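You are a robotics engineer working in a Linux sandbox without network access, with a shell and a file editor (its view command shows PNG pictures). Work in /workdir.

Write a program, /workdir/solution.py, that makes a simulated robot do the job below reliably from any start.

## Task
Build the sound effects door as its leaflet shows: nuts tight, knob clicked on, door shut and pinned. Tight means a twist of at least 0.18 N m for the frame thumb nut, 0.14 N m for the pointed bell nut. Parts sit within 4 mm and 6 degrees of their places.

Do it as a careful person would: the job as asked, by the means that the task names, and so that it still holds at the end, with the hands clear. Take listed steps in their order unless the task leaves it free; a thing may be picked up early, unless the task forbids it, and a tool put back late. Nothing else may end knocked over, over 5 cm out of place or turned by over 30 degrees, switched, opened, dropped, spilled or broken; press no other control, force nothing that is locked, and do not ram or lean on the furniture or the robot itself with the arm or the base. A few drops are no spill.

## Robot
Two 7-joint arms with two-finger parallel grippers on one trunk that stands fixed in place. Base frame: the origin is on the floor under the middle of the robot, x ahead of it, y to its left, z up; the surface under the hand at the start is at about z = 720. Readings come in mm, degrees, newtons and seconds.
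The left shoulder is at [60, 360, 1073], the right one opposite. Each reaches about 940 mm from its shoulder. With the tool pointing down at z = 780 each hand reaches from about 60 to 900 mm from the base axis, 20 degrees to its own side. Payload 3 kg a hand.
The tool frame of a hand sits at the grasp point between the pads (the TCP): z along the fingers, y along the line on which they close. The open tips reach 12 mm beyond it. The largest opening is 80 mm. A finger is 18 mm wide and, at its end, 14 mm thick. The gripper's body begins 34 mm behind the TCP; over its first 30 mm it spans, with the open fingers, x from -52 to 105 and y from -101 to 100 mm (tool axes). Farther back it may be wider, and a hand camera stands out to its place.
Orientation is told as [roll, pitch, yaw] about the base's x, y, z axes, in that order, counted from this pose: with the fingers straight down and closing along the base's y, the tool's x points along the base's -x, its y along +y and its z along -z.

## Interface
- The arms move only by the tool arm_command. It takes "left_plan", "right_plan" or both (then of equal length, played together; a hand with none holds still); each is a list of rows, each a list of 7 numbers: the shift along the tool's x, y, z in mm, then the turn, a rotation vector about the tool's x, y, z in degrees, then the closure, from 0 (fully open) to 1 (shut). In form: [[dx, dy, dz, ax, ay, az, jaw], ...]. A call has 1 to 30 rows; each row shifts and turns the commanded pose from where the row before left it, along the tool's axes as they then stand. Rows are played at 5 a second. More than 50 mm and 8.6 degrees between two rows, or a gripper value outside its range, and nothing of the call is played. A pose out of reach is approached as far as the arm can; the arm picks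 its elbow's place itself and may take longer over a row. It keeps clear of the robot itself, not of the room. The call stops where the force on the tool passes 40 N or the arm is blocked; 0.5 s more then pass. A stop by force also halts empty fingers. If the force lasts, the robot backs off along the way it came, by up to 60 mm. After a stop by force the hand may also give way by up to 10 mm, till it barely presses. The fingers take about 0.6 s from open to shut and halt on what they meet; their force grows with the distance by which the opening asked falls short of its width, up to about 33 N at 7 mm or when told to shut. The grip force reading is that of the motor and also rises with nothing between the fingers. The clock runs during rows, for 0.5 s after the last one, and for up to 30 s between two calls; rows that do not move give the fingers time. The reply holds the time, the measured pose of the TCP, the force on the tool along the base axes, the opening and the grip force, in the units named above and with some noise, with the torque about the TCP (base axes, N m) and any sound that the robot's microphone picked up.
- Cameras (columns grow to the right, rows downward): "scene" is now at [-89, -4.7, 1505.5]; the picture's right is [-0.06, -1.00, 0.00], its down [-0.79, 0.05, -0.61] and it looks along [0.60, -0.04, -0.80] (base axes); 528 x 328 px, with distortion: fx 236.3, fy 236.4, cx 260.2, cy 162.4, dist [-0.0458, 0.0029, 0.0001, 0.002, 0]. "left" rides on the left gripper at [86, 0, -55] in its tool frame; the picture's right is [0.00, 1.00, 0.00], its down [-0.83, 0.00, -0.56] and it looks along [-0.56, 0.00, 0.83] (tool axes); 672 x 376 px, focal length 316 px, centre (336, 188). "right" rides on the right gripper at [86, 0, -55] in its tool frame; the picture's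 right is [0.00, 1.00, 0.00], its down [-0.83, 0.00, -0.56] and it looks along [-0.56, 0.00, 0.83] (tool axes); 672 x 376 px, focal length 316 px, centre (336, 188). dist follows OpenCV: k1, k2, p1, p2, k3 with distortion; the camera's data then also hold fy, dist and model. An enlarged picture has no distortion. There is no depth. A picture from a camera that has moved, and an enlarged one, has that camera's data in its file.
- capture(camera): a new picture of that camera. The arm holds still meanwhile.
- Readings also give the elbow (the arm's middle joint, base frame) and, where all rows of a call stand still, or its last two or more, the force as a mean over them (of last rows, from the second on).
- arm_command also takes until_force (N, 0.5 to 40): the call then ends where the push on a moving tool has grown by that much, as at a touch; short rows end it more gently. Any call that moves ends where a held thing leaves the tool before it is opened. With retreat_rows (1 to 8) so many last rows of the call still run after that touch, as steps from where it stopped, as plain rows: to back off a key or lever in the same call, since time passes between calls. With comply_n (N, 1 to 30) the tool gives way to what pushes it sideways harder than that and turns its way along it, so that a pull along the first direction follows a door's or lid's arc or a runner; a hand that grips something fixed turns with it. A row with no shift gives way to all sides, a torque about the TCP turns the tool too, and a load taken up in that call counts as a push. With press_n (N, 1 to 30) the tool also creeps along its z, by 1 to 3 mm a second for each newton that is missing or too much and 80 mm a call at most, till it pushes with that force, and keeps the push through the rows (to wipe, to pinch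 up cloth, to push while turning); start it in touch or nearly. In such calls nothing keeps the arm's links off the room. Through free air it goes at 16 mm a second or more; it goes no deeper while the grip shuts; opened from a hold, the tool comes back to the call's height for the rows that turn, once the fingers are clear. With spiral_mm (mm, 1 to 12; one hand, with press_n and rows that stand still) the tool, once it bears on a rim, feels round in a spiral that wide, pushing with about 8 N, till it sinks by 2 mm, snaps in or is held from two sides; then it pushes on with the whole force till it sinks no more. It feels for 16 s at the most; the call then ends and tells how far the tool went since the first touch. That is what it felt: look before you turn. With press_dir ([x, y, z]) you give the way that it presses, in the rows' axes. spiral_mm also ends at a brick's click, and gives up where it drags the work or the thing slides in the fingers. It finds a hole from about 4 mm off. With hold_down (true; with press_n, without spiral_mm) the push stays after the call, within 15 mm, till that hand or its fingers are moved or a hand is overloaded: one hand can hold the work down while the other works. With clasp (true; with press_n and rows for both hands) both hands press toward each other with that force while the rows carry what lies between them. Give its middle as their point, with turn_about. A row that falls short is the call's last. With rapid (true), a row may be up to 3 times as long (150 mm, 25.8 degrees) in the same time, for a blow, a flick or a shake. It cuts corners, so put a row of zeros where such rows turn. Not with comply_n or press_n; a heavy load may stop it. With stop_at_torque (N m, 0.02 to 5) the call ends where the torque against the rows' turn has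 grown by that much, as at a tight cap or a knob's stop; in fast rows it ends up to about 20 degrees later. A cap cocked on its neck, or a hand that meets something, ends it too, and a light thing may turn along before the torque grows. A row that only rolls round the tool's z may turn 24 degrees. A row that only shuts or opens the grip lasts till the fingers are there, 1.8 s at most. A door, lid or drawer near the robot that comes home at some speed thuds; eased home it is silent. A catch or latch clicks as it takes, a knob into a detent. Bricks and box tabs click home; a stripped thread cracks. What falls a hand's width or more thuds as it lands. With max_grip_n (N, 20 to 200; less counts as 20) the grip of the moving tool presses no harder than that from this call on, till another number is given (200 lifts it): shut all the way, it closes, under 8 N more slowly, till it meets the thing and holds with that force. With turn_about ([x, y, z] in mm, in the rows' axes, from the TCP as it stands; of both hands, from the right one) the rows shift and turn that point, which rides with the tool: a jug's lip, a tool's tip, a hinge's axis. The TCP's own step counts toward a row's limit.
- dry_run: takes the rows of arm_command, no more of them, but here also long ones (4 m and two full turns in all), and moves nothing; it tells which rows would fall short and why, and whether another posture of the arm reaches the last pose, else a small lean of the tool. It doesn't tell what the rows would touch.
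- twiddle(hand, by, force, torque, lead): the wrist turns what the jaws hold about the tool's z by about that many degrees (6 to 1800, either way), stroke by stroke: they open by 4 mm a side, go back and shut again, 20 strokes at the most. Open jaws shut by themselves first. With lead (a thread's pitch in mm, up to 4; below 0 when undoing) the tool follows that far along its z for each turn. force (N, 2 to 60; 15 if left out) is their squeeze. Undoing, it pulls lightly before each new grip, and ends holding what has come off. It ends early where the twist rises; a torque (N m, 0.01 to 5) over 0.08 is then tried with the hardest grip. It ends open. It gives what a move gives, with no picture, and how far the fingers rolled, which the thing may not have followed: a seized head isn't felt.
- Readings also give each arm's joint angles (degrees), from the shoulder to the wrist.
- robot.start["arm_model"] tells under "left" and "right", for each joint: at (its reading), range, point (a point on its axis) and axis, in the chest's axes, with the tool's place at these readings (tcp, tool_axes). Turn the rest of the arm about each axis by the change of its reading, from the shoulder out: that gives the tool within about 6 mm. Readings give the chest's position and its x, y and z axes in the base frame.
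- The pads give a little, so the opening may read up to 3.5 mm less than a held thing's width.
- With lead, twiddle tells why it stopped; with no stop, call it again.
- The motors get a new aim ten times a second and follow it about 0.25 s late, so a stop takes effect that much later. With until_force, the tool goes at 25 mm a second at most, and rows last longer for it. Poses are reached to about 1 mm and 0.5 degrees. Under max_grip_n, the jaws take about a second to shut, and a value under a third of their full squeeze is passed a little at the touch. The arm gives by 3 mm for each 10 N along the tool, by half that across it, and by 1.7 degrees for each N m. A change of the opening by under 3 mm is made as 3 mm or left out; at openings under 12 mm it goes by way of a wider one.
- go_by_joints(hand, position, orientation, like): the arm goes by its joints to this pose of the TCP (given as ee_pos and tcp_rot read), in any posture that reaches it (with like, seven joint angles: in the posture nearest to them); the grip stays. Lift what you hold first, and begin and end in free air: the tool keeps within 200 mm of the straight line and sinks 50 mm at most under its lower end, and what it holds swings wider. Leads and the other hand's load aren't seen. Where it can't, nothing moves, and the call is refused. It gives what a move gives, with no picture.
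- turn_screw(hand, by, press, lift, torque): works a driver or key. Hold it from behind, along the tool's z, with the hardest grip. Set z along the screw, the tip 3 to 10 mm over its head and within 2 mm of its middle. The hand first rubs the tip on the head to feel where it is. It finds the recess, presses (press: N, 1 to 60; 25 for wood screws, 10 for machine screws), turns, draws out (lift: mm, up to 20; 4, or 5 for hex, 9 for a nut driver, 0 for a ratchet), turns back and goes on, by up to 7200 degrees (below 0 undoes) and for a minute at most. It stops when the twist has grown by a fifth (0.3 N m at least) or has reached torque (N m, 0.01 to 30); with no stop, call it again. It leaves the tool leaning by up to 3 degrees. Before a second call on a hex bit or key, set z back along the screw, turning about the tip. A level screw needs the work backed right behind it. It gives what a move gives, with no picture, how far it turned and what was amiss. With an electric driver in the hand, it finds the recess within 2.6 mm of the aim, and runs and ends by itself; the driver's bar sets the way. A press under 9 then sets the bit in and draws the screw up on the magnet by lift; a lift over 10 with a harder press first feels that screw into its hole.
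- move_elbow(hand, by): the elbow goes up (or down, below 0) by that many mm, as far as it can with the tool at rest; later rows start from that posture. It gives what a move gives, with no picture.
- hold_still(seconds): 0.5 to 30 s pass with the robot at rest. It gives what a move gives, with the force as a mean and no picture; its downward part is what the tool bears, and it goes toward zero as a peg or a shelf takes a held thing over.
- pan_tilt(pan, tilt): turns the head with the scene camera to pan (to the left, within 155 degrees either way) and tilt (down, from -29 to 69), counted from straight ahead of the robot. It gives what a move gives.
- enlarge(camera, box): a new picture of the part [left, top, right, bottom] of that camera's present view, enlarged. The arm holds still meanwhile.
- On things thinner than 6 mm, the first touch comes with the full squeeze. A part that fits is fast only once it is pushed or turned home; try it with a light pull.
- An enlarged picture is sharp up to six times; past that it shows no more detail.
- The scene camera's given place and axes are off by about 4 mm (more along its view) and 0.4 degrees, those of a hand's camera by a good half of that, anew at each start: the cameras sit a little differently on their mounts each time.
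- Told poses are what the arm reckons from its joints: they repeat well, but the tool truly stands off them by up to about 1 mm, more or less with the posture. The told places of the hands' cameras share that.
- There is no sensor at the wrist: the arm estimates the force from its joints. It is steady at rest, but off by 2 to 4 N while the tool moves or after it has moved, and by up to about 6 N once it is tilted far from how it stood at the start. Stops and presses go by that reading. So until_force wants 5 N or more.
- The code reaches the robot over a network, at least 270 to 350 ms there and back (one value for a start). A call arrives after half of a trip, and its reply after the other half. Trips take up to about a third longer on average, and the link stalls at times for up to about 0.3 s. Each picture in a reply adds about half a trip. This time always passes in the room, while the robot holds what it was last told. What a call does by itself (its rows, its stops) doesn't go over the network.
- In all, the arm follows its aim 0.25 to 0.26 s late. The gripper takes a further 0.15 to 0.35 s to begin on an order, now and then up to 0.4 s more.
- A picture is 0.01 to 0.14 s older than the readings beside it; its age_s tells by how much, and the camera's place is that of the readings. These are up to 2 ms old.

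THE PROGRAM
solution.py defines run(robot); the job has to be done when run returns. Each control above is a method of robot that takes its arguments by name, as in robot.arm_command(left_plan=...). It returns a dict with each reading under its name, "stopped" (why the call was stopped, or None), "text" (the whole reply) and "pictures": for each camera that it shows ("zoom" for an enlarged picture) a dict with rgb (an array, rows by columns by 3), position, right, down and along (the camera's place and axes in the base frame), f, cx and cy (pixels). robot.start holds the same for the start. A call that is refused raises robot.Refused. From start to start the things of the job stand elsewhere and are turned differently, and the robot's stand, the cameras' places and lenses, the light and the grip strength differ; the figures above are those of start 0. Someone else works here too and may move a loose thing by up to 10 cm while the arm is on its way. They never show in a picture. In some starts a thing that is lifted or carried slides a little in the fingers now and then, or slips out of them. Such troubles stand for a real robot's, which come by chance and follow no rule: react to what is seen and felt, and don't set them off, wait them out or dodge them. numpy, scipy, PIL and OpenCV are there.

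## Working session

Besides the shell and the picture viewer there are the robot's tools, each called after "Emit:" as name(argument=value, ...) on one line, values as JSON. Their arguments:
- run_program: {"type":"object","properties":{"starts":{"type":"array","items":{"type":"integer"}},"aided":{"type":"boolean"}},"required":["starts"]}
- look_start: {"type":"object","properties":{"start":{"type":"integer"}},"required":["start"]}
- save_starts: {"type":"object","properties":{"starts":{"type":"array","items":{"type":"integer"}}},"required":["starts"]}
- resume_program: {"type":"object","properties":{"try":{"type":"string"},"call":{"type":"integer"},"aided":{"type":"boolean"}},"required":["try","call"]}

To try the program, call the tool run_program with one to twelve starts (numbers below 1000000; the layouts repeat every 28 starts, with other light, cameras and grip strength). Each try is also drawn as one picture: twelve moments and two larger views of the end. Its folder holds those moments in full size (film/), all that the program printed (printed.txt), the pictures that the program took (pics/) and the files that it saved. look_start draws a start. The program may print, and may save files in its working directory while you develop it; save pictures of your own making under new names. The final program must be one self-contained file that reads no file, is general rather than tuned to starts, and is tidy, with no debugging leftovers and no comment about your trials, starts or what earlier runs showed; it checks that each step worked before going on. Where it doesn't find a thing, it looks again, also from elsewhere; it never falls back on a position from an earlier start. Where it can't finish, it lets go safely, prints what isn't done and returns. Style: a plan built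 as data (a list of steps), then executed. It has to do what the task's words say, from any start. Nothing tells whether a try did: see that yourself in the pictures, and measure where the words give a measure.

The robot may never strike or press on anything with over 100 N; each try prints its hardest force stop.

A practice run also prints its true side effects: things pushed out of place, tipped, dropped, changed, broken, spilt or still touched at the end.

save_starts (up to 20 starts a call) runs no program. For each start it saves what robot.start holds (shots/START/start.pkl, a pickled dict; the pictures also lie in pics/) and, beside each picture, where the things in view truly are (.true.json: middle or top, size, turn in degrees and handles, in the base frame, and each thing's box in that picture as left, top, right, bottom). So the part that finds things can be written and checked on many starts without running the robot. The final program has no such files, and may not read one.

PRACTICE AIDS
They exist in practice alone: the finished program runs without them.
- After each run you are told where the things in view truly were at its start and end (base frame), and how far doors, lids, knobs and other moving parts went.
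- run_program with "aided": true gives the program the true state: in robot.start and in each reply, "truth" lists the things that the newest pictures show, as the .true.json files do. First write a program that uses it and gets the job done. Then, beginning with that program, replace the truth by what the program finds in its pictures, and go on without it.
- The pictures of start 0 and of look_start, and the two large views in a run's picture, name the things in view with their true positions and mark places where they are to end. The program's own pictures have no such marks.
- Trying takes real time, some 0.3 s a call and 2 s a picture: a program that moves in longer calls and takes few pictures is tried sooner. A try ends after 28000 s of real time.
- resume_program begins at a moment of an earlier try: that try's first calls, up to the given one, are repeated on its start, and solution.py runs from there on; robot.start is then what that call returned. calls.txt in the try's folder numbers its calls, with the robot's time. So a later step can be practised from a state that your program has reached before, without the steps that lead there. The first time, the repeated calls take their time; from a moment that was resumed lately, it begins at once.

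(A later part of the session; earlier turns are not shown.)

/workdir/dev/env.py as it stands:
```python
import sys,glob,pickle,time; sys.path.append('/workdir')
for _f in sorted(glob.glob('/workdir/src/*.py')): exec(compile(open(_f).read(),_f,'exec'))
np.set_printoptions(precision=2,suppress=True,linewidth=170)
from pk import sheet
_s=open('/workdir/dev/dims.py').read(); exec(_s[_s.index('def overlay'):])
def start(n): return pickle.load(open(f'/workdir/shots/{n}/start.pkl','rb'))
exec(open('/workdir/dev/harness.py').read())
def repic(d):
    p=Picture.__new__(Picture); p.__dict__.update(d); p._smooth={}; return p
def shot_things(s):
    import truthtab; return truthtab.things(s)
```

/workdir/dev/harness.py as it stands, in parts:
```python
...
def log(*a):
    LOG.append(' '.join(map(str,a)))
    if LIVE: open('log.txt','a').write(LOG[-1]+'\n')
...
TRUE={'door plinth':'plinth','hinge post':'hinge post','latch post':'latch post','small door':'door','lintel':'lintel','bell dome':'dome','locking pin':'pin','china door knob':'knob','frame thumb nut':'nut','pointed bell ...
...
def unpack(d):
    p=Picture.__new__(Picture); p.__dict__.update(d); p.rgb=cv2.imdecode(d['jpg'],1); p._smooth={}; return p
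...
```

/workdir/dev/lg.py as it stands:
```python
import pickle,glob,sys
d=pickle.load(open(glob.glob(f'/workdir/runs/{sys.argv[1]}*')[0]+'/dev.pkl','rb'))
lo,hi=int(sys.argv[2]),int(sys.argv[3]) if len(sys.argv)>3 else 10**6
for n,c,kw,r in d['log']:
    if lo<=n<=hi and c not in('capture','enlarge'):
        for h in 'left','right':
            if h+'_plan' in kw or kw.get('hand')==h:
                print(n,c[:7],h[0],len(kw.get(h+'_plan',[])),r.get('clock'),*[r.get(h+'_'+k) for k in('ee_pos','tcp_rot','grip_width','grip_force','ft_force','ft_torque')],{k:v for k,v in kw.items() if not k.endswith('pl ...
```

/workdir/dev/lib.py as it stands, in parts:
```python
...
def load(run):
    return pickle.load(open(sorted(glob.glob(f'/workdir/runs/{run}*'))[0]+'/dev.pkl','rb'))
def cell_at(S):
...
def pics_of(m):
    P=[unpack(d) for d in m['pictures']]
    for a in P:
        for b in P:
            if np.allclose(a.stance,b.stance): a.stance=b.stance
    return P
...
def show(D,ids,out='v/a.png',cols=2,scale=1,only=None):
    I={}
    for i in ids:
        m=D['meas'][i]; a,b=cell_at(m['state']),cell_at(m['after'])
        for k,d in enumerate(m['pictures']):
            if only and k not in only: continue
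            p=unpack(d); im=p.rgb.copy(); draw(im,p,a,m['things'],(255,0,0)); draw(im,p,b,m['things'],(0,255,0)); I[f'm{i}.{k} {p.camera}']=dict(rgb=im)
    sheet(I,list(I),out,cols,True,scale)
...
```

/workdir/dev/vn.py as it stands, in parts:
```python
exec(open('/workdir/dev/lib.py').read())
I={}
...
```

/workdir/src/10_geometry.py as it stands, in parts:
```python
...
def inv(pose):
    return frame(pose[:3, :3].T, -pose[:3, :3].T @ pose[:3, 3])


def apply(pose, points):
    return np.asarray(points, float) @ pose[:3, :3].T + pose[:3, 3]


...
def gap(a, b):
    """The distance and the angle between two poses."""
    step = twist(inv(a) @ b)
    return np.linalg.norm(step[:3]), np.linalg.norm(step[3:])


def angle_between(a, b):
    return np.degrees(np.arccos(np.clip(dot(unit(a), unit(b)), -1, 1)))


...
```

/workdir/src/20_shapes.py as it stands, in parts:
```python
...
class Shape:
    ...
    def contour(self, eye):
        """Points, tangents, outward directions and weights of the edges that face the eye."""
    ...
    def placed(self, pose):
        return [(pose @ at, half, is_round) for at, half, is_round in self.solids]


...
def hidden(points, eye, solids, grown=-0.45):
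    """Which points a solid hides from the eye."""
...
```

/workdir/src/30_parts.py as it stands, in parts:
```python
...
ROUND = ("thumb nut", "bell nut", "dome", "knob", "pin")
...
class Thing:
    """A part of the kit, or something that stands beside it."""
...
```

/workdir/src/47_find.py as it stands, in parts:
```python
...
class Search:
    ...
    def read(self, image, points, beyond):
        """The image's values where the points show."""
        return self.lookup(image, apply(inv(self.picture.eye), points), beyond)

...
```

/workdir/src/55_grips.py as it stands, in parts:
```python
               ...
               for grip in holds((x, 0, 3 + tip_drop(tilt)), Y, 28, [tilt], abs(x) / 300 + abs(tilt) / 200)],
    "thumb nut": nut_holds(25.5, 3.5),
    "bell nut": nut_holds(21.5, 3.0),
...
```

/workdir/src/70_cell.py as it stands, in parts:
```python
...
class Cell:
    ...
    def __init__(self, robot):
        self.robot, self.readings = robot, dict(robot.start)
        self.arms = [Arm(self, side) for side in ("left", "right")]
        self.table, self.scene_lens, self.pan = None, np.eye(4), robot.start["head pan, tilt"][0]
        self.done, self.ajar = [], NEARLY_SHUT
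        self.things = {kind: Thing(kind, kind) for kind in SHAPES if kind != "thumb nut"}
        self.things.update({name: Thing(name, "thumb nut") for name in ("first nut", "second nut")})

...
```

```bash
cd /workdir; cat > dev/ev.py <<'E'
exec(open('/workdir/dev/lib.py').read())
import os
def edges(t,pose,P):
    n=0
    for p in P:
        pts,_,w=t.shape.contour(apply(inv(pose),p.eye[:3,3]))
        n+=w[~hidden(apply(pose,pts),p.eye[:3,3],t.shape.placed(pose))].sum()
    return n
for d in sorted(glob.glob('runs/02[7-9]*')+glob.glob('runs/03*')):
    if not os.path.exists(d+'/dev.pkl') or 'EXAMINE' not in open(d+'/log.txt').read(): continue
    D=pickle.load(open(d+'/dev.pkl','rb'))
    for i,x in enumerate(D.get('exams',[])):
        cs=[q for q in x['cases'] if q[1] is not None]
        if not cs or cs[0][0]<.55: continue
        t=Thing(x['thing'],'thumb nut' if x['thing'] in('first nut','second nut') else x['thing']); P=[unpack(q) for q in x['pictures']]
        E=np.array([edges(t,q[1],P) for q in cs]); S=np.array([q[0] for q in cs]); M=S*np.sqrt(E/E[0])
        diff=[k for k,q in enumerate(cs) if angle_between(q[1][2,:3],cs[0][1][2,:3])>25 and (t.kind not in ROUND or abs(q[1][2,2]-cs[0][1][2,2])>.3) or t.kind not in ROUND+('lintel',) and gap(q[1],cs[0][1])[1]>15]
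        tr=[q.get('tilt') for q in x['truth'] or [] if TRUE.get(q['name']) in(t.name,t.name[-3:]) and np.linalg.norm(q['centre']-apply(cs[0][1],t.centre))<40]
        if diff:
            k=max(diff,key=lambda k:M[k]); print(d[5:],i,t.name,'%.2f up %.1f | rival %.2f -> %.2f up %.1f'%(S[0],cs[0][1][2,2],S[k],M[k],cs[k][1][2,2]),tr,'FLIP' if M[k]>max(M[j] for j in range(len(cs)) if j not in diff) else '',flush=True)
E
python3 dev/ev.py 2>&1 | tail -70; grep -l "height 1.9" runs/03*/log.txt
```

```text
027_start10 11 knob 0.59 up -1.0 | rival 0.52 -> 0.36 up 1.0 [180] 
027_start10 12 pin 0.92 up -0.0 | rival 0.49 -> 0.52 up -1.0 [90] 
027_start10 13 second nut 0.94 up 1.0 | rival 0.60 -> 0.69 up -1.0 [0] 
027_start10 16 second nut 0.98 up 1.0 | rival 0.54 -> 0.63 up -1.0 [0] 
027_start10 17 hinge post 0.91 up -0.0 | rival 0.78 -> 0.83 up -0.0 [90] 
027_start10 18 latch post 0.87 up 0.0 | rival 0.69 -> 0.66 up -0.0 [90] 
027_start10 19 knob 0.98 up 1.0 | rival 0.41 -> 0.58 up -1.0 [0] 
027_start10 22 dome 0.87 up 1.0 | rival 0.55 -> 0.49 up -1.0 [0] 
027_start11 0 second nut 0.96 up 1.0 | rival 0.57 -> 0.65 up -1.0 [0] 
027_start11 1 second nut 0.97 up 1.0 | rival 0.48 -> 0.56 up -1.0 [0] 
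027_start11 8 hinge post 0.68 up 0.0 | rival 0.52 -> 0.53 up 0.0 [90] 
027_start11 15 hinge post 0.68 up -0.0 | rival 0.40 -> 0.38 up -0.0 [90] 
027_start3 0 pin 0.92 up -0.0 | rival 0.32 -> 0.36 up -1.0 [90] 
027_start3 1 lintel 0.98 up 1.0 | rival 0.46 -> 0.44 up 0.0 [0] 
027_start3 4 dome 0.98 up -1.0 | rival 0.50 -> 0.56 up 1.0 [180] 
027_start9 2 hinge post 0.93 up -0.0 | rival 0.75 -> 0.77 up 0.0 [90] 
028_start9 0 hinge post 0.94 up -0.0 | rival 0.73 -> 0.69 up 0.0 [90] 
028_start9 1 hinge post 0.93 up 0.0 | rival 0.72 -> 0.71 up 0.0 [90] 
028_start9 2 dome 0.95 up -1.0 | rival 0.50 -> 0.56 up 1.0 [180] 
029_start14 0 pin 0.92 up -0.0 | rival 0.42 -> 0.44 up -1.0 [90] 
029_start19 0 dome 0.96 up 1.0 | rival 0.70 -> 0.62 up -1.0 [0] 
029_start20 0 dome 0.97 up -1.0 | rival 0.57 -> 0.64 up 1.0 [180] 
029_start20 1 bell nut 0.92 up 1.0 | rival 0.66 -> 0.73 up 0.0 [0] 
029_start22 0 dome 0.67 up 1.0 | rival 0.50 -> 0.44 up -1.0 [0] 
029_start22 6 bell nut 0.86 up 0.0 | rival 0.55 -> 0.61 up -0.5 [88] 
029_start22 7 hinge post 0.85 up -0.0 | rival 0.61 -> 0.60 up -0.0 [90] 
029_start22 8 hinge post 0.96 up 0.0 | rival 0.75 -> 0.70 up 0.0 [90] 
029_start23 0 pin 0.97 up -0.0 | rival 0.55 -> 0.63 up -1.0 [90] 
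029_start25 0 first nut 0.90 up 1.0 | rival 0.59 -> 0.69 up -1.0 [0] 
031_start1 0 dome 0.93 up 1.0 | rival 0.54 -> 0.47 up -1.0 [0] 
031_start1 1 pin 0.91 up -0.0 | rival 0.35 -> 0.38 up -1.0 [90] 
031_start1 2 pin 0.93 up -0.0 | rival 0.32 -> 0.35 up -1.0 [90] 
031_start1 3 bell nut 0.88 up 0.0 | rival 0.64 -> 0.69 up -0.5 [88] 
031_start15 0 pin 0.94 up -0.0 | rival 0.42 -> 0.47 up -1.0 [90] 
031_start22 0 lintel 0.95 up 1.0 | rival 0.46 -> 0.40 up -0.9 [0] 
031_start22 1 dome 0.93 up -1.0 | rival 0.53 -> 0.59 up 1.0 [180] 
031_start27 0 dome 0.78 up 1.0 | rival 0.49 -> 0.43 up -1.0 [0] 
032_start62 0 pin 0.83 up -0.0 | rival 0.33 -> 0.39 up -1.0 [90] 
033_start84 0 first nut 0.92 up -1.0 | rival 0.83 -> 0.71 up 1.0 [180] 
033_start86 0 dome 0.89 up 1.0 | rival 0.63 -> 0.56 up -1.0 [0] 
033_start86 1 dome 0.95 up 1.0 | rival 0.59 -> 0.51 up -1.0 [0] 
033_start87 0 second nut 0.90 up 1.0 | rival 0.51 -> 0.60 up -1.0 [0] 
033_start88 0 dome 0.91 up 1.0 | rival 0.58 -> 0.51 up -1.0 [0] 
033_start88 1 lintel 0.89 up 1.0 | rival 0.37 -> 0.32 up -0.9 [0] 
033_start89 0 bell nut 0.93 up 0.0 | rival 0.60 -> 0.62 up -0.5 [90] 
033_start91 0 dome 0.84 up 1.0 | rival 0.61 -> 0.53 up -1.0 [0] 
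034_start57 0 door 0.82 up 0.0 | rival 0.58 -> 0.48 up 0.0 [13] 
034_start68 0 hinge post 0.87 up 0.0 | rival 0.65 -> 0.65 up 0.0 [90] 
034_start68 3 second nut 0.88 up 1.0 | rival 0.84 -> 0.96 up -1.0 [] FLIP
034_start73 0 latch post 0.86 up -0.0 | rival 0.56 -> 0.53 up 0.0 [90] 
034_start74 0 dome 0.84 up 1.0 | rival 0.54 -> 0.47 up -1.0 [0] 
034_start74 1 bell nut 0.93 up -0.0 | rival 0.71 -> 0.84 up -0.5 [90] 
034_start76 0 knob 0.68 up -0.1 | rival 0.45 -> 0.40 up 0.4 [96] 
034_start76 5 second nut 0.87 up -1.0 | rival 0.80 -> 0.68 up 1.0 [180] 
034_start78 0 first nut 0.93 up 1.0 | rival 0.90 -> 1.06 up -1.0 [131] FLIP
034_start79 0 dome 0.91 up 1.0 | rival 0.53 -> 0.47 up -1.0 [0] 
034_start79 1 dome 0.99 up -1.0 | rival 0.59 -> 0.66 up 1.0 [180] 
034_start80 0 second nut 0.90 up 1.0 | rival 0.89 -> 1.04 up -1.0 [180] FLIP
runs/030_start22/log.txt
runs/031_start15/log.txt
runs/033_start89/log.txt
runs/033_start93/log.txt
runs/034_start70/log.txt
```

```bash
cd /workdir; awk '/== fit second nut/{p=1} p' runs/034_start68/log.txt | cut -c1-260 | head -60; grep -B8 -A6 "height 1.9" runs/031_start15/log.txt | cut -c1-200 | head -40
```

```text
== fit second nut call 446 t=1355 cpu=665 mem=237
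  fetch second nut l0 0.7
  [450] m52 l2 second nut 0.95 
  [456] m53 l2 second nut* 0.78 
  [457] arm_command left F=[0.3, -0.4, 0.0] z=876.4 w=0.0 stopped=stopped in row 7 (left hand): the held thing left the tool; the commanded pose is now the measured one heard: thud
[457] Trouble with the step 'tighten a thumb nut on the latch post': the left arm was stopped: stopped in row 7 (left hand): the held thing left the tool; the commanded pose is now the measured one.
== recover 457 call 457 t=1382 cpu=668 mem=237
  [469] m54 s1 plinth 1.00 [0.4 -1.6 -0.3 0.0 0.0 -0.0] 
  [479] f49 scene second nut 0.39/0.38 [514.6 167.5 727.1] [810.0, 140.0, 735.0] yaw 157.0 tilt 17 [800.0, 65.0, 950.0] yaw -39.0 tilt 0
  [482] f50 left second nut 0.61/0.40 [465.2 146.9 737.8] [810.0, 140.0, 735.0] yaw 157.0 tilt 17 [800.0, 65.0, 950.0] yaw -39.0 tilt 0
  [485] f51 left second nut 0.65/0.64 [455.7 131.1 728.3] [810.0, 140.0, 735.0] yaw 157.0 tilt 17 [800.0, 65.0, 950.0] yaw -39.0 tilt 0
  [486] x1 EXAMINE second nut 0.48 rest [466.6 145.4 733.5] up [ 1. -0. -0.] | rival 0.44 rest [462.0 130.8 727.2] up [-0.  0. -1.] | true [810.0, 140.0, 735.0] yaw 157.0 tilt 17 [800.0, 65.0, 950.0] yaw -39.0 tilt 0 9s
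  [488] f52 left second nut 0.54/0.52 [749.2 384.2 731.6] [810.0, 140.0, 735.0] yaw 157.0 tilt 17 [800.0, 65.0, 950.0] yaw -39.0 tilt 0
  [491] f53 left second nut 0.55/0.38 [734.9 430.7 736.8] [810.0, 140.0, 735.0] yaw 157.0 tilt 17 [800.0, 65.0, 950.0] yaw -39.0 tilt 0
  [492] x2 EXAMINE second nut 0.28 rest [754.0 401.8 727.2] up [-0. -0. -1.] | rival 0.25 rest [751.2 398.8 727.8] up [-0.  0.  1.] | true [810.0, 140.0, 735.0] yaw 157.0 tilt 17 [800.0, 65.0, 950.0] yaw -39.0 tilt 0 8s
  [494] f54 left second nut 0.79/0.76 [834.0 113.4 758.5] [810.0, 140.0, 735.0] yaw 157.0 tilt 17 [800.0, 65.0, 950.0] yaw -39.0 tilt 0
  [496] f55 left second nut 0.95/0.88 [843.0 108.2 727.8] [810.0, 140.0, 735.0] yaw 157.0 tilt 17 [800.0, 65.0, 950.0] yaw -39.0 tilt 0
  [502] f56 left second nut 0.97/0.84 [844.2 108.7 728.2] [810.0, 140.0, 735.0] yaw 157.0 tilt 17 [800.0, 65.0, 950.0] yaw -39.0 tilt 0
  [503] x3 EXAMINE second nut 0.88 rest [841.9 108.7 726.5] up [-0. -0.  1.] | rival 0.84 rest [843.2 108.0 727.2] up [-0. -0. -1.] | true [810.0, 140.0, 735.0] yaw 157.0 tilt 17 [800.0, 65.0, 950.0] yaw -39.0 tilt 0 6s
[503] Trouble with the step 'tighten a thumb nut on the latch post': no hand reaches the second nut.
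== recover 503 call 503 t=1479 cpu=704 mem=268
  [515] m55 s1 plinth 1.00 
[515] Trouble with the step 'tighten a thumb nut on the latch post': no hand reaches the second nut.
== recover 515 call 515 t=1495 cpu=709 mem=279
  [525] m56 s1 plinth 1.00 
[525] Trouble with the step 'tighten a thumb nut on the latch post': no hand reaches the second nut.
== recover 525 call 525 t=1505 cpu=713 mem=279
  [535] m57 s1 plinth 1.00 
[535] Trouble with the step 'tighten a thumb nut on the latch post': no hand reaches the second nut.
== recover 535 call 535 t=1515 cpu=717 mem=285
  [545] m58 s1 plinth 1.00 
[545] Trouble with the step 'tighten a thumb nut on the latch post': no hand reaches the second nut.
== recover 545 call 545 t=1524 cpu=722 mem=287
  [555] m59 s1 plinth 1.00 
[555] Trouble with the step 'tighten a thumb nut on the latch post': no hand reaches the second nut.
== recover 555 call 555 t=1534 cpu=726 mem=292
  [565] m60 s1 plinth 1.00 
[565] Trouble with the step 'tighten a thumb nut on the latch post': no hand reaches the second nut.
[565] Stopping: the step 'tighten a thumb nut on the latch post' is given up.
[565] Not done: tighten a thumb nut on the latch post; put the dome on; tighten the bell nut.
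== end call 565 t=1543 cpu=730 mem=292
[512] Trouble with the step 'tighten a thumb nut on the latch post': the latch post is not where it should be.
== recover 512 call 512 t=1279 cpu=234 mem=466
  [515] m58 l2 second nut* 0.94 
  [527] m59 s1 plinth 0.94 | latch post 0.68 
  [527] f62 scene pin block 0.34/0.26 [790.2 -119.0 735.3] [824.0, 11.0, 735.0] yaw -135.0 tilt 0
  fetch second nut l0 0.1
  [533] m60 l4 second nut* 0.78 | plinth 0.99 [-1.7 -1.2 -0.3 -0.2 0.1 -0.1] | latch post 0.62 [-1.4 -1.2 2.5 -0.3 0.1 -0.2] 
  [540] m61 l4 second nut* 0.83 | latch post 0.56 [0.3 0.2 1.0 0.0 -0.0 0.1] 
  height 1.9
  [546] twiddle left F=[-1.5, -0.5, 1.1] z=970.6 w=38.1 stopped= fingers rolled: 1080.0 strokes: 7
  [547] twiddle left F=[-0.6, -0.9, 0.8] z=967.8 w=37.8 stopped= fingers rolled: 927.0 strokes: 7
  [548] twiddle left F=[1.0, -0.1, 0.3] z=967.5 w=39.1 stopped=the twist at the wrist rose to the torque asked for fingers rolled: 167.0 strokes: 3
  [553] m62 l3 second nut 0.36 | knob 0.00 | first nut 0.00 UNSEEN
[553] Trouble with the step 'tighten a thumb nut on the latch post': the second nut is not seen in its place.
== recover 553 call 553 t=1536 cpu=263 mem=466
```

```bash
cd /workdir; grep -v "^  \[[0-9]*\] m[0-9]" runs/034_start121/log.txt | cut -c1-240 | tail -50
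```

```text
  [400] twiddle left F=[0.9, 0.0, 0.9] z=958.9 w=39.5 stopped=the twist at the wrist rose to the torque asked for fingers rolled: 53.0 strokes: 2
  seat error [0.2 -0.0 0.8 0.2 -0.1 180.0] [673.0, 149.0, 950.0] yaw 9.0 tilt 0 [531.0, 221.0, 727.0] yaw 167.0 tilt 0
== fit second nut call 405 t=1156 cpu=231 mem=244
  fetch second nut l0 0.6
  [428] arm_command left F=[1.6, -0.4, 0.3] z=964.4 w=25.2 stopped=stopped in row 7 (left hand): the force on the tool changed by as much as was asked; the commanded pose now li
  height 6.4
  [432] twiddle left F=[0.1, -1.5, 0.5] z=964.0 w=39.4 stopped= fingers rolled: 540.0 strokes: 4
  [434] twiddle left F=[2.1, -1.9, 1.4] z=962.4 w=39.4 stopped= fingers rolled: 540.0 strokes: 5
  [436] twiddle left F=[0.0, -1.5, 0.3] z=961.3 w=39.3 stopped= fingers rolled: 540.0 strokes: 5
  [438] twiddle left F=[1.1, -0.3, 0.5] z=959.2 w=39.4 stopped= fingers rolled: 540.0 strokes: 5
  [440] twiddle left F=[1.4, 0.2, -0.1] z=959.3 w=39.4 stopped=the twist at the wrist rose to the torque asked for fingers rolled: 22.0 strokes: 2
  seat error [0.2 0.0 0.6 0.2 -0.0 -180.0] [673.0, 149.0, 950.0] yaw 9.0 tilt 0 [580.0, 44.0, 950.0] yaw -128.0 tilt 0
== fit dome call 445 t=1424 cpu=272 mem=244
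  fetch dome r35 0.6
  [477] arm_command right F=[1.3, 2.1, 4.6] z=964.2 w=49.2 stopped=
  height 0.3
  seat error [-0.3 0.4 0.2 0.4 0.2 150.0] [626.0, 97.0, 957.0] yaw -16.0 tilt 0
== fit bell nut call 484 t=1531 cpu=288 mem=244
[484] Trouble with the step 'tighten the bell nut': no hand reaches the bell nut.
== recover 484 call 484 t=1531 cpu=291 mem=244
  [496] f41 scene bell nut 0.68/0.60 [990.6 263.3 731.8] [473.0, -213.0, 731.0] yaw 133.0 tilt 0
  [496] f42 scene pin block 0.25/0.23 [853.3 -60.1 735.1] [788.0, 46.0, 735.0] yaw -135.0 tilt 0
[496] Trouble with the step 'tighten the bell nut': no hand reaches the bell nut.
== recover 496 call 496 t=1548 cpu=295 mem=254
  [506] f43 scene bell nut 0.68/0.67 [991.3 263.7 731.4] [473.0, -213.0, 731.0] yaw 133.0 tilt 0
  [506] f44 scene pin block 0.27/0.24 [846.3 -65.5 734.9] [788.0, 46.0, 735.0] yaw -135.0 tilt 0
[506] Trouble with the step 'tighten the bell nut': no hand reaches the bell nut.
== recover 506 call 506 t=1559 cpu=299 mem=262
  [516] f45 scene bell nut 0.54/0.53 [991.3 263.7 731.3] [473.0, -213.0, 731.0] yaw 133.0 tilt 0
  [516] f46 scene pin block 0.24/0.20 [853.1 -60.0 735.1] [788.0, 46.0, 735.0] yaw -135.0 tilt 0
[516] Trouble with the step 'tighten the bell nut': no hand reaches the bell nut.
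== recover 516 call 516 t=1569 cpu=303 mem=262
  [526] f47 scene bell nut 0.61/0.53 [991.2 263.7 731.3] [473.0, -213.0, 731.0] yaw 133.0 tilt 0
  [526] f48 scene pin block 0.26/0.20 [853.0 -60.0 735.1] [788.0, 46.0, 735.0] yaw -135.0 tilt 0
[526] Trouble with the step 'tighten the bell nut': no hand reaches the bell nut.
== recover 526 call 526 t=1579 cpu=308 mem=262
  [536] f49 scene bell nut 0.67/0.60 [991.5 263.1 731.3] [473.0, -213.0, 731.0] yaw 133.0 tilt 0
  [536] f50 scene pin block 0.23/0.19 [855.6 -60.9 735.0] [788.0, 46.0, 735.0] yaw -135.0 tilt 0
[536] Trouble with the step 'tighten the bell nut': no hand reaches the bell nut.
== recover 536 call 536 t=1589 cpu=312 mem=262
  [546] f51 scene bell nut 0.71/0.53 [991.1 263.8 731.4] [473.0, -213.0, 731.0] yaw 133.0 tilt 0
  [546] f52 scene pin block 0.24/0.23 [853.5 -60.2 734.8] [788.0, 46.0, 735.0] yaw -135.0 tilt 0
[546] Trouble with the step 'tighten the bell nut': no hand reaches the bell nut.
== recover 546 call 546 t=1599 cpu=316 mem=268
  [556] f53 scene bell nut 0.61/0.45 [983.9 262.2 731.4] [473.0, -213.0, 731.0] yaw 133.0 tilt 0
  [556] f54 scene pin block 0.24/0.21 [853.4 -60.2 734.7] [788.0, 46.0, 735.0] yaw -135.0 tilt 0
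[556] Trouble with the step 'tighten the bell nut': no hand reaches the bell nut.
[556] Stopping: the step 'tighten the bell nut' is given up.
[556] Not done: tighten the bell nut.
== end call 556 t=1609 cpu=322 mem=268
```

```bash
cd /workdir; grep -n "bell nut" runs/034_start121/log.txt | cut -c1-240 | head -20; sed -n 1,50p runs/034_start121/log.txt | cut -c1-200
```

```text
10:  [12] f9 scene bell nut 1.00/0.71 [467.7 -220.4 731.5] [473.0, -213.0, 731.0] yaw 133.0 tilt 0
18:  [46] f17 right bell nut 0.00/0.00 False [473.0, -213.0, 731.0] yaw 133.0 tilt 0
19:  [57] f18 scene bell nut 0.22/0.22 [646.9 -154.1 731.2] [473.0, -213.0, 731.0] yaw 133.0 tilt 0
20:  [59] f19 left bell nut 1.00/0.00 [472.3 -213.0 731.2] [473.0, -213.0, 731.0] yaw 133.0 tilt 0
21:  [62] f20 right bell nut 0.49/0.00 [472.0 -212.7 731.3] [473.0, -213.0, 731.0] yaw 133.0 tilt 0
22:  [62] f21 scene bell nut 1.00/0.79 [472.9 -213.5 731.3] [473.0, -213.0, 731.0] yaw 133.0 tilt 0
23:  [66] f22 left bell nut 0.60/0.00 [969.9 247.2 731.6] [473.0, -213.0, 731.0] yaw 133.0 tilt 0
24:  [78] f23 scene bell nut 0.00/0.00 False [473.0, -213.0, 731.0] yaw 133.0 tilt 0
25:  [88] f24 scene bell nut 1.00/0.25 [473.1 -213.2 731.5] [473.0, -213.0, 731.0] yaw 133.0 tilt 0
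26:  [90] f25 right bell nut 0.38/0.31 [592.0 -298.9 731.3] [473.0, -213.0, 731.0] yaw 133.0 tilt 0
27:  [93] f26 left bell nut 0.00/0.00 False [473.0, -213.0, 731.0] yaw 133.0 tilt 0
31:  [112] f34 scene bell nut 0.57/0.50 [991.2 263.6 731.3] [473.0, -213.0, 731.0] yaw 133.0 tilt 0
137:== fit bell nut call 484 t=1531 cpu=288 mem=244
138:[484] Trouble with the step 'tighten the bell nut': no hand reaches the bell nut.
141:  [496] f41 scene bell nut 0.68/0.60 [990.6 263.3 731.8] [473.0, -213.0, 731.0] yaw 133.0 tilt 0
143:[496] Trouble with the step 'tighten the bell nut': no hand reaches the bell nut.
146:  [506] f43 scene bell nut 0.68/0.67 [991.3 263.7 731.4] [473.0, -213.0, 731.0] yaw 133.0 tilt 0
148:[506] Trouble with the step 'tighten the bell nut': no hand reaches the bell nut.
151:  [516] f45 scene bell nut 0.54/0.53 [991.3 263.7 731.3] [473.0, -213.0, 731.0] yaw 133.0 tilt 0
153:[516] Trouble with the step 'tighten the bell nut': no hand reaches the bell nut.
  [12] f0 scene plinth 0.96/0.80 [615.3 101.5 741.4] [615.0, 107.0, 740.0] yaw -132.0 tilt 0
  [12] f1 scene door 0.91/0.00 [598.9 -210.1 806.0] [593.0, -198.0, 806.0] yaw -129.0 tilt 90
  [12] f2 scene hinge post 0.98/0.56 [732.9 261.6 737.2] [739.0, 264.0, 741.0] yaw -148.0 tilt 90
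  [12] f3 scene latch post 0.91/0.56 [429.3 -70.9 735.2] [437.0, -67.0, 745.0] yaw -147.0 tilt 90
  [12] f4 scene lintel 0.96/0.00 [501.2 -25.5 732.8] [505.0, -18.0, 746.0] yaw -40.0 tilt 0
  [12] f5 scene leaflet 0.74/0.00 [918.1 -165.5 846.1] 
  [12] f6 scene pin block 0.97/0.00 [784.4 37.1 735.0] [788.0, 46.0, 735.0] yaw -135.0 tilt 0
  [12] f7 scene first nut 0.99/0.96 [503.3 165.7 727.6] [506.0, 173.0, 727.0] yaw -78.0 tilt 0 [531.0, 221.0, 727.0] yaw 167.0 tilt 0
  [12] f8 scene second nut 0.96/0.36 [528.1 214.1 727.8] [506.0, 173.0, 727.0] yaw -78.0 tilt 0 [531.0, 221.0, 727.0] yaw 167.0 tilt 0
  [12] f9 scene bell nut 1.00/0.71 [467.7 -220.4 731.5] [473.0, -213.0, 731.0] yaw 133.0 tilt 0
  [12] f10 scene pin 0.95/0.70 [812.2 104.2 726.6] [820.0, 118.0, 727.0] yaw -42.0 tilt 90
  [12] f11 scene knob 0.96/0.53 [575.6 251.4 737.6] [578.0, 259.0, 733.0] yaw -62.0 tilt 0
  [12] f12 scene dome 0.91/0.38 [707.6 -30.4 729.4] [711.0, -22.0, 729.0] yaw 85.0 tilt 0
  [14] f13 left plinth 0.99/0.77 [615.2 106.7 738.1] [615.0, 107.0, 740.0] yaw -132.0 tilt 0
  [39] f14 scene plinth 0.98/0.82 [611.6 99.5 740.8] [615.0, 107.0, 740.0] yaw -132.0 tilt 0
  [41] f15 left first nut 0.99/0.00 [505.6 173.2 727.7] [506.0, 173.0, 727.0] yaw -78.0 tilt 0 [531.0, 221.0, 727.0] yaw 167.0 tilt 0
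  [43] f16 left second nut 0.97/0.00 [529.8 222.2 727.7] [506.0, 173.0, 727.0] yaw -78.0 tilt 0 [531.0, 221.0, 727.0] yaw 167.0 tilt 0
  [46] f17 right bell nut 0.00/0.00 False [473.0, -213.0, 731.0] yaw 133.0 tilt 0
  [57] f18 scene bell nut 0.22/0.22 [646.9 -154.1 731.2] [473.0, -213.0, 731.0] yaw 133.0 tilt 0
  [59] f19 left bell nut 1.00/0.00 [472.3 -213.0 731.2] [473.0, -213.0, 731.0] yaw 133.0 tilt 0
  [62] f20 right bell nut 0.49/0.00 [472.0 -212.7 731.3] [473.0, -213.0, 731.0] yaw 133.0 tilt 0
  [62] f21 scene bell nut 1.00/0.79 [472.9 -213.5 731.3] [473.0, -213.0, 731.0] yaw 133.0 tilt 0
  [66] f22 left bell nut 0.60/0.00 [969.9 247.2 731.6] [473.0, -213.0, 731.0] yaw 133.0 tilt 0
  [78] f23 scene bell nut 0.00/0.00 False [473.0, -213.0, 731.0] yaw 133.0 tilt 0
  [88] f24 scene bell nut 1.00/0.25 [473.1 -213.2 731.5] [473.0, -213.0, 731.0] yaw 133.0 tilt 0
  [90] f25 right bell nut 0.38/0.31 [592.0 -298.9 731.3] [473.0, -213.0, 731.0] yaw 133.0 tilt 0
  [93] f26 left bell nut 0.00/0.00 False [473.0, -213.0, 731.0] yaw 133.0 tilt 0
  [95] f27 left pin 0.91/0.62 [815.7 113.9 726.8] [820.0, 118.0, 727.0] yaw -42.0 tilt 90
  [97] f28 left knob 1.00/0.00 [577.0 258.6 737.6] [578.0, 259.0, 733.0] yaw -62.0 tilt 0
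  [101] f29 right dome 0.77/0.25 [711.9 -23.4 729.6] [711.0, -22.0, 729.0] yaw 85.0 tilt 0
  [112] f34 scene bell nut 0.57/0.50 [991.2 263.6 731.3] [473.0, -213.0, 731.0] yaw 133.0 tilt 0
lenses [-0.8 -0.6 -3.3 -0.1 0.0 0.2] [0.5 -0.9 -2.0 -0.0 -0.2 0.1] [-5.5 -2.7 3.8 -0.2 0.0 -0.3] clutter 2381
  fetch pin l90 1.5
  [117] m0 l2 pin 0.97 [-0.1 -0.8 1.3 -0.5 -0.0 -0.0] 
  [123] m1 l2 pin* 0.96 [-0.3 0.0 -0.3 -0.0 -1.1 0.5] 
  [126] m2 l2 pin* 0.95 
  [128] arm_command left F=[-0.1, -0.7, -1.2] z=734.1 w=12.7 stopped=stopped in row 9 (left hand): the force on the tool changed by as much as was asked; the commanded pose now li
  [132] m3 l2 pin 0.98 [0.0 2.7 -0.7 0.1 -0.0 0.0] 
== fit hinge post call 132 t=305 cpu=75 mem=244
  fetch hinge post l90@151 0.9
  [135] m4 l1 hinge post 0.94 [-0.0 -0.1 -1.6 0.0 -0.2 -0.0] 
  [140] m5 l1 hinge post* 0.97 
  [149] m6 l2 hinge post* 0.92 | plinth 0.76 [3.7 -2.1 0.2 -0.1 -0.1 -0.4] 
  [159] m7 l5 hinge post* 0.83 | plinth 0.90 [-3.7 0.8 -0.3 0.0 -0.1 0.4] 
  [161] arm_command left F=[1.8, 2.9, 6.0] z=910.0 w=28.1 stopped=
  height 0.1
  [166] m8 l3 hinge post 0.88 
  seat error [-0.1 0.0 0.3 0.1 0.0 -0.1] [668.0, 153.0, 842.0] yaw -132.0 tilt 0
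== fit latch post call 168 t=398 cpu=87 mem=244
  fetch latch post r90@151 0.4
```

```bash
cd /workdir; cat dev/vf.py dev/rf.py dev/why.py; grep -v "^  \[[0-9]*\] f[0-9]" runs/034_start57/log.txt | cut -c1-240 | grep -v "EXAMINE dome" | head -120
```

```text
exec(open('/workdir/dev/lib.py').read())
if __name__=='__main__':
    D=load(sys.argv[1]); I={}
    for i in map(int,sys.argv[2:]):
        c,S,f,r=refind(D,i); p=S.picture; im=p.rgb.copy(); t=c[f['thing']]; print(i,[(round(s,2),P is not None and P[:3,3].round()) for s,P,_ in r[:3]])
        t.pose=r[0][1]; draw(im,p,c,[t.name],(0,255,0)); pm=np.uint8(np.dstack([S.painted(t.kind),S.painted('table')*.5,S.painted(t.kind)])*255)
        if p.camera=='scene':
            u,v=np.clip(p.project(t.pose[:3,3] if t.pose is not None else f['middle']).astype(int),(336,188),(1164,712)); im,pm=(a[v-188:v+188,u-336:u+336] for a in(im,pm))
        I[f'f{i} {t.name}']=dict(rgb=np.ascontiguousarray(im)); I[f'f{i} paint']=dict(rgb=np.ascontiguousarray(pm))
    sheet(I,list(I),'v/a.png',2,True,.8)
# replay survey finds: python3 dev/rf.py RUN...
exec(open('/workdir/dev/lib.py').read())
for run in sys.argv[1:]:
    D=load(run); out=[]
    for i,f in enumerate(D['finds']):
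        if f.get('lean') or len(f.get('rests',[0]))>1: continue
        if 'rests' not in f: f['rests']=[LAID_OUT[f['thing'] if f['thing'] in LAID_OUT else 'thumb nut']]
        try: c,S,f,r=refind(D,i)
        except Exception as e: out.append(f'{i} ERR {e!r}'[:60]); continue
        old=f['found'][0]; t=c[f['thing']]
        far=lambda A,B:A is None or B is None or gap(A,B)[0]>8 or t.kind in('plinth','door','pin','hinge post','latch post') and angle_between(A[:3,0]+A[:3,2],B[:3,0]+B[:3,2])>20
        o=max([s for s,P,_ in r if P is not None and far(P,r[0][1])],default=0)
        out.append(f"{S.picture.camera[0]}:{t.name[:5].strip()} {old[0]*100:.0f}>{r[0][0]*100:.0f}/{o*100:.0f}"+('!!' if far(old[1],r[0][1]) else ''))
    print(run,' '.join(out),flush=True)
# python3 dev/why.py layout part
exec(open('/workdir/dev/fake.py').read().split("if __name__")[0])
def setup(n):
    r=Kin(n); r.layout=n; c=Cell(r); find_kit(c); return c
def why(n,name):
    c=setup(n); st=[s for s in PLAN if s.part==name][0]; part=c[name]
    starts=first_stands(c,part)
    with foreseeing(c,st): ends=placings(c,st); s2=first_stands(c,part)
    f=lambda L:[f'{s.arm.side[0]}{s.grip.tilt:.0f}:{s.cost:.1f}' for s in sorted(L,key=lambda s:s.cost)[:6]]
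    print(n,name,part.pose[:3,3].round(),'starts',f(starts),'later',f(s2),'ends',f(ends),'spots',len(free_spots(c,part)))
    return c
if __name__=='__main__':
    for a in sys.argv[1:]:
        n,name=a.split(':'); why(int(n),name.replace('_',' '))
lenses [-0.3 -1.1 -4.5 -0.1 -0.1 -0.0] [-0.3 2.9 -1.6 0.1 0.1 -0.0] [-0.5 -3.1 4.1 -0.2 -0.1 0.2] clutter 2345
  fetch knob l45 3.9
  [71] m0 l2 knob 0.83 [-0.1 -1.5 -0.0 -0.0 0.0 -0.0] 
  [77] m1 l2 knob* 0.99 
  [81] m2 l2 knob* 0.98 
  [83] arm_command left F=[2.2, 0.1, 0.7] z=743.3 w=25.4 stopped=stopped in row 9 (left hand): the force on the tool changed by as much as was asked; the commanded pose now li
  [87] m3 l2 knob 1.00 
  fetch first nut l14 1.0
  [92] m4 l2 first nut 0.92 
  [98] m5 l2 first nut* 0.93 
  [101] m6 l2 first nut* 0.74 
  [103] arm_command left F=[0.4, 0.1, 1.2] z=737.7 w=24.8 stopped=stopped in row 8 (left hand): the force on the tool changed by as much as was asked; the commanded pose now li
  [107] m7 l2 first nut 0.94 
  fetch dome l14 1.1
  [112] m8 l2 dome 0.97 [0.0 -0.3 -0.2 -0.0 -0.0 -2.9] 
  [118] m9 l2 dome* 0.91 
  [122] m10 l2 dome* 0.91 
  [124] arm_command left F=[0.4, 0.4, 3.7] z=736.0 w=48.4 stopped=stopped in row 8 (left hand): the force on the tool changed by as much as was asked; the commanded pose now li
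  [128] m11 l2 dome 0.94 
== fit hinge post call 128 t=337 cpu=254 mem=234
  fetch hinge post l90@151>r120@-19>l45@153 2.7
  [131] m12 l1 hinge post 0.97 [-0.9 -0.5 1.0 -0.0 -0.1 -0.0] 
  [136] m13 l1 hinge post* 0.91 
  [138] m14 l1 hinge post* 0.97 
  [141] m15 r1 hinge post* 0.96 [-0.5 0.9 0.4 0.4 -1.4 -0.1] 
  [149] m16 r1 hinge post* 0.94 
  [151] m17 r1 hinge post* 0.94 
  [153] m18 l1 hinge post* 0.94 [-1.6 -1.0 -0.7 0.1 0.4 0.1] 
  [160] m19 l1 hinge post* 0.84 [2.4 0.0 -1.2 0.1 -1.2 0.1] 
  [167] m20 l2 hinge post* 0.88 
  [176] m21 l6 hinge post* 0.97 [-0.7 0.0 0.8 0.4 1.3 -0.1] 
  [178] arm_command left F=[1.5, -0.2, 9.7] z=913.3 w=27.9 stopped=
  height 0.5
  [184] m22 l4 hinge post 0.94 
  seat error [0.0 0.2 0.2 -0.1 0.3 0.2] [616.0, 234.0, 842.0] yaw 48.0 tilt 0
== fit latch post call 187 t=504 cpu=281 mem=234
  fetch latch post r90@45>l45@153 1.5
  [193] m23 r1 latch post 0.95 
  [198] m24 r1 latch post* 0.92 
  [201] m25 r1 latch post* 0.93 
  [204] m26 l1 latch post* 0.92 [-1.4 1.3 0.1 0.4 0.0 0.0] 
  [211] m27 l1 latch post* 0.81 [1.7 0.2 -2.6 -0.1 -0.2 0.1] 
  [218] m28 l2 latch post* 0.85 | plinth 0.91 [2.3 0.8 0.5 -0.0 0.0 -0.2] 
  [229] m29 l6 latch post* 0.91 
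  [231] arm_command left F=[-2.6, -0.9, 5.6] z=911.9 w=37.1 stopped=
  height 0.3
  [237] m30 l4 latch post 0.95 
  seat error [0.1 -0.2 0.1 -0.1 0.1 0.1] [709.0, 332.0, 842.0] yaw 49.0 tilt 0
== fit door call 239 t=637 cpu=287 mem=234
  fetch door l15@149 0.1
  [243] m31 l1 door 0.85 
  [248] m32 l1 door* 0.87 [2.6 -0.0 -1.4 -0.2 0.1 0.2] 
  [255] m33 l2 door* 0.89 [-0.4 -0.2 1.1 0.0 -0.1 0.0] 
  [257] arm_command left F=[-3.0, -4.1, -0.9] z=942.0 w=12.0 stopped=
  [263] m34 l6 door* 0.84 | plinth 0.35 [1.3 -2.3 1.2 0.0 0.1 1.2] | hinge post 0.51 [0.9 -1.9 2.8 -1.3 -1.3 1.1] | latch post 0.42 [0.9 -1.7 0.9 -0.6 -0.6 0.4] 
  [265] arm_command left F=[4.5, -3.0, 2.5] z=916.3 w=12.0 stopped=
  height -2.0
  [274] m35 l6 door 0.31 | hinge post 0.48 | latch post 0.69 UNSEEN
[274] Trouble with the step 'hang the door': the door is not seen in its place.
== recover 274 call 274 t=704 cpu=294 mem=234
  [288] m36 s1 plinth 1.00 [13.2 -0.1 -1.3 -0.1 -0.1 0.0] 
  [292] m37 l2 door 0.38 UNSEEN
  [292] m38 l2 door 0.39 UNSEEN
  [292] m39 l2 door 0.27 UNSEEN
  [292] m40 l2 door 0.30 UNSEEN
  [292] m41 l2 door 0.37 UNSEEN
  [307] x0 EXAMINE door 0.82 free [773.0 156.6 739.8] up [ 0.22 -0.98  0.  ] | rival 0.58 rest [775.7 157.0 742.7] up [0.05 1.   0.  ] | true [772.0, 156.0, 748.0] yaw -134.0 tilt 13 33s
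  [310] m42 l2 dome 0.00 UNSEEN
[489] Trouble with the step 'hang the door': the dome is not found.
== recover 489 call 489 t=1280 cpu=428 mem=290
  [501] m43 s1 plinth 0.99 
[501] Trouble with the step 'hang the door': no hand reaches the door.
== recover 501 call 501 t=1291 cpu=437 mem=290
  [511] m44 s1 plinth 0.99 
[511] Trouble with the step 'hang the door': no hand reaches the door.
== recover 511 call 511 t=1306 cpu=443 mem=290
  [521] m45 s1 plinth 0.99 
[521] Trouble with the step 'hang the door': no hand reaches the door.
== recover 521 call 521 t=1317 cpu=448 mem=290
  [531] m46 s1 plinth 0.99 
[531] Trouble with the step 'hang the door': no hand reaches the door.
== recover 531 call 531 t=1328 cpu=454 mem=290
  [541] m47 s1 plinth 0.99 
[541] Trouble with the step 'hang the door': no hand reaches the door.
== recover 541 call 541 t=1340 cpu=459 mem=290
  [551] m48 s1 plinth 0.99 
[551] Trouble with the step 'hang the door': no hand reaches the door.
[551] Stopping: the step 'hang the door' is given up.
[551] Not done: hang the door; click the knob on; shut the door; pin the door; lay the lintel on the posts; tighten a thumb nut on the hinge post; tighten a thumb nut on the latch post; put the dome on; tighten the bell nut.
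== end call 551 t=1352 cpu=465 mem=290
```

```bash
cd /workdir; python3 dev/vf.py 034_start121 17 20 22 19; cp v/a.png v/b.png; python3 - <<'E'
exec(open('/workdir/dev/lib.py').read())
D=load('034_start57'); show(D,[33,34],'v/a.png',2,1)
E
python3 dev/lg.py 034_start57 248 275 | cut -c1-250
```

```text
17 [(0.0, False)]
20 [(np.float64(0.46), array([ 474., -214.,  720.])), (0.0, False)]
22 [(np.float64(0.66), array([970., 247., 720.])), (np.float64(0.66), array([970., 247., 720.])), (np.float64(0.49), array([973., 243., 720.]))]
19 [(np.float64(1.0), array([ 472., -213.,  720.])), (0.0, False)]
249 arm_com l 18 668.6 [638.6, 156.0, 943.3] [0.3, 14.7, -56.2] 12.0 38.9 [0.4, 0.0, -1.7] [0.01, -0.08, -0.08] 
250 arm_com r 30 675.6 [386.8, 118.8, 963.9] [-67.5, 13.0, 95.3] 46.5 0.1 [-0.6, -4.5, -3.4] [0.0, -0.48, 0.22] 
251 arm_com r 8 678.1 [505.3, 187.5, 913.5] [-68.6, 13.7, 95.4] 46.5 0.1 [-0.2, -2.6, -2.6] [-0.02, -0.37, 0.1] 
252 go_by_j r 0 679.7 [507.8, 187.9, 916.9] [-68.8, 13.8, 95.4] 46.5 0.1 [0.5, -2.1, -4.7] [-0.05, -0.51, -0.04] 
253 go_by_j r 0 681.3 [508.5, 187.9, 917.6] [-68.9, 13.8, 95.4] 46.5 0.0 [1.8, -2.2, -5.1] [-0.11, -0.53, 0.06] 
256 arm_com l 1 684.1 [639.2, 153.0, 942.0] [-0.2, 14.9, -56.4] 12.0 38.9 [-0.9, 0.5, -0.4] [-0.1, -0.27, 0.01] {'until_force': 12}
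257 arm_com l 7 687.0 [680.7, 179.6, 942.0] [-1.2, 14.8, -56.0] 12.0 39.7 [-3.0, -4.1, -0.9] [-0.35, -0.08, 0.11] {'until_force': 12}
264 arm_com l 1 693.9 [680.0, 182.9, 942.2] [3.1, 14.3, -54.6] 12.0 39.4 [3.3, -1.6, 0.1] [0.04, 0.02, 0.01] {'until_force': 12}
265 arm_com l 13 697.3 [678.4, 181.8, 916.3] [2.1, 14.6, -55.0] 12.0 39.1 [4.5, -3.0, 2.5] [0.03, -0.09, 0.02] {'until_force': 12}
266 arm_com l 2 698.7 [680.7, 183.6, 917.3] [2.0, 14.3, -52.6] 12.0 39.8 [2.5, -3.2, -0.4] [0.09, -0.25, 0.0] 
267 arm_com l 2 700.3 [680.3, 184.2, 918.0] [2.2, 14.7, -52.6] 21.1 0.1 [-0.2, -0.8, 0.5] [0.05, -0.08, -0.08] 
268 arm_com l 8 704.2 [690.0, 167.6, 990.2] [2.2, 14.7, -52.6] 21.1 0.1 [-0.9, 1.9, -1.9] [-0.14, -0.14, -0.23] {'until_force': 12}
275 arm_com r 30 716.5 [347.7, -498.4, 1085.6] [-5.7, 5.3, 3.8] 46.5 0.0 [2.8, 0.3, 0.4] [-0.1, 0.41, 0.01] 
```

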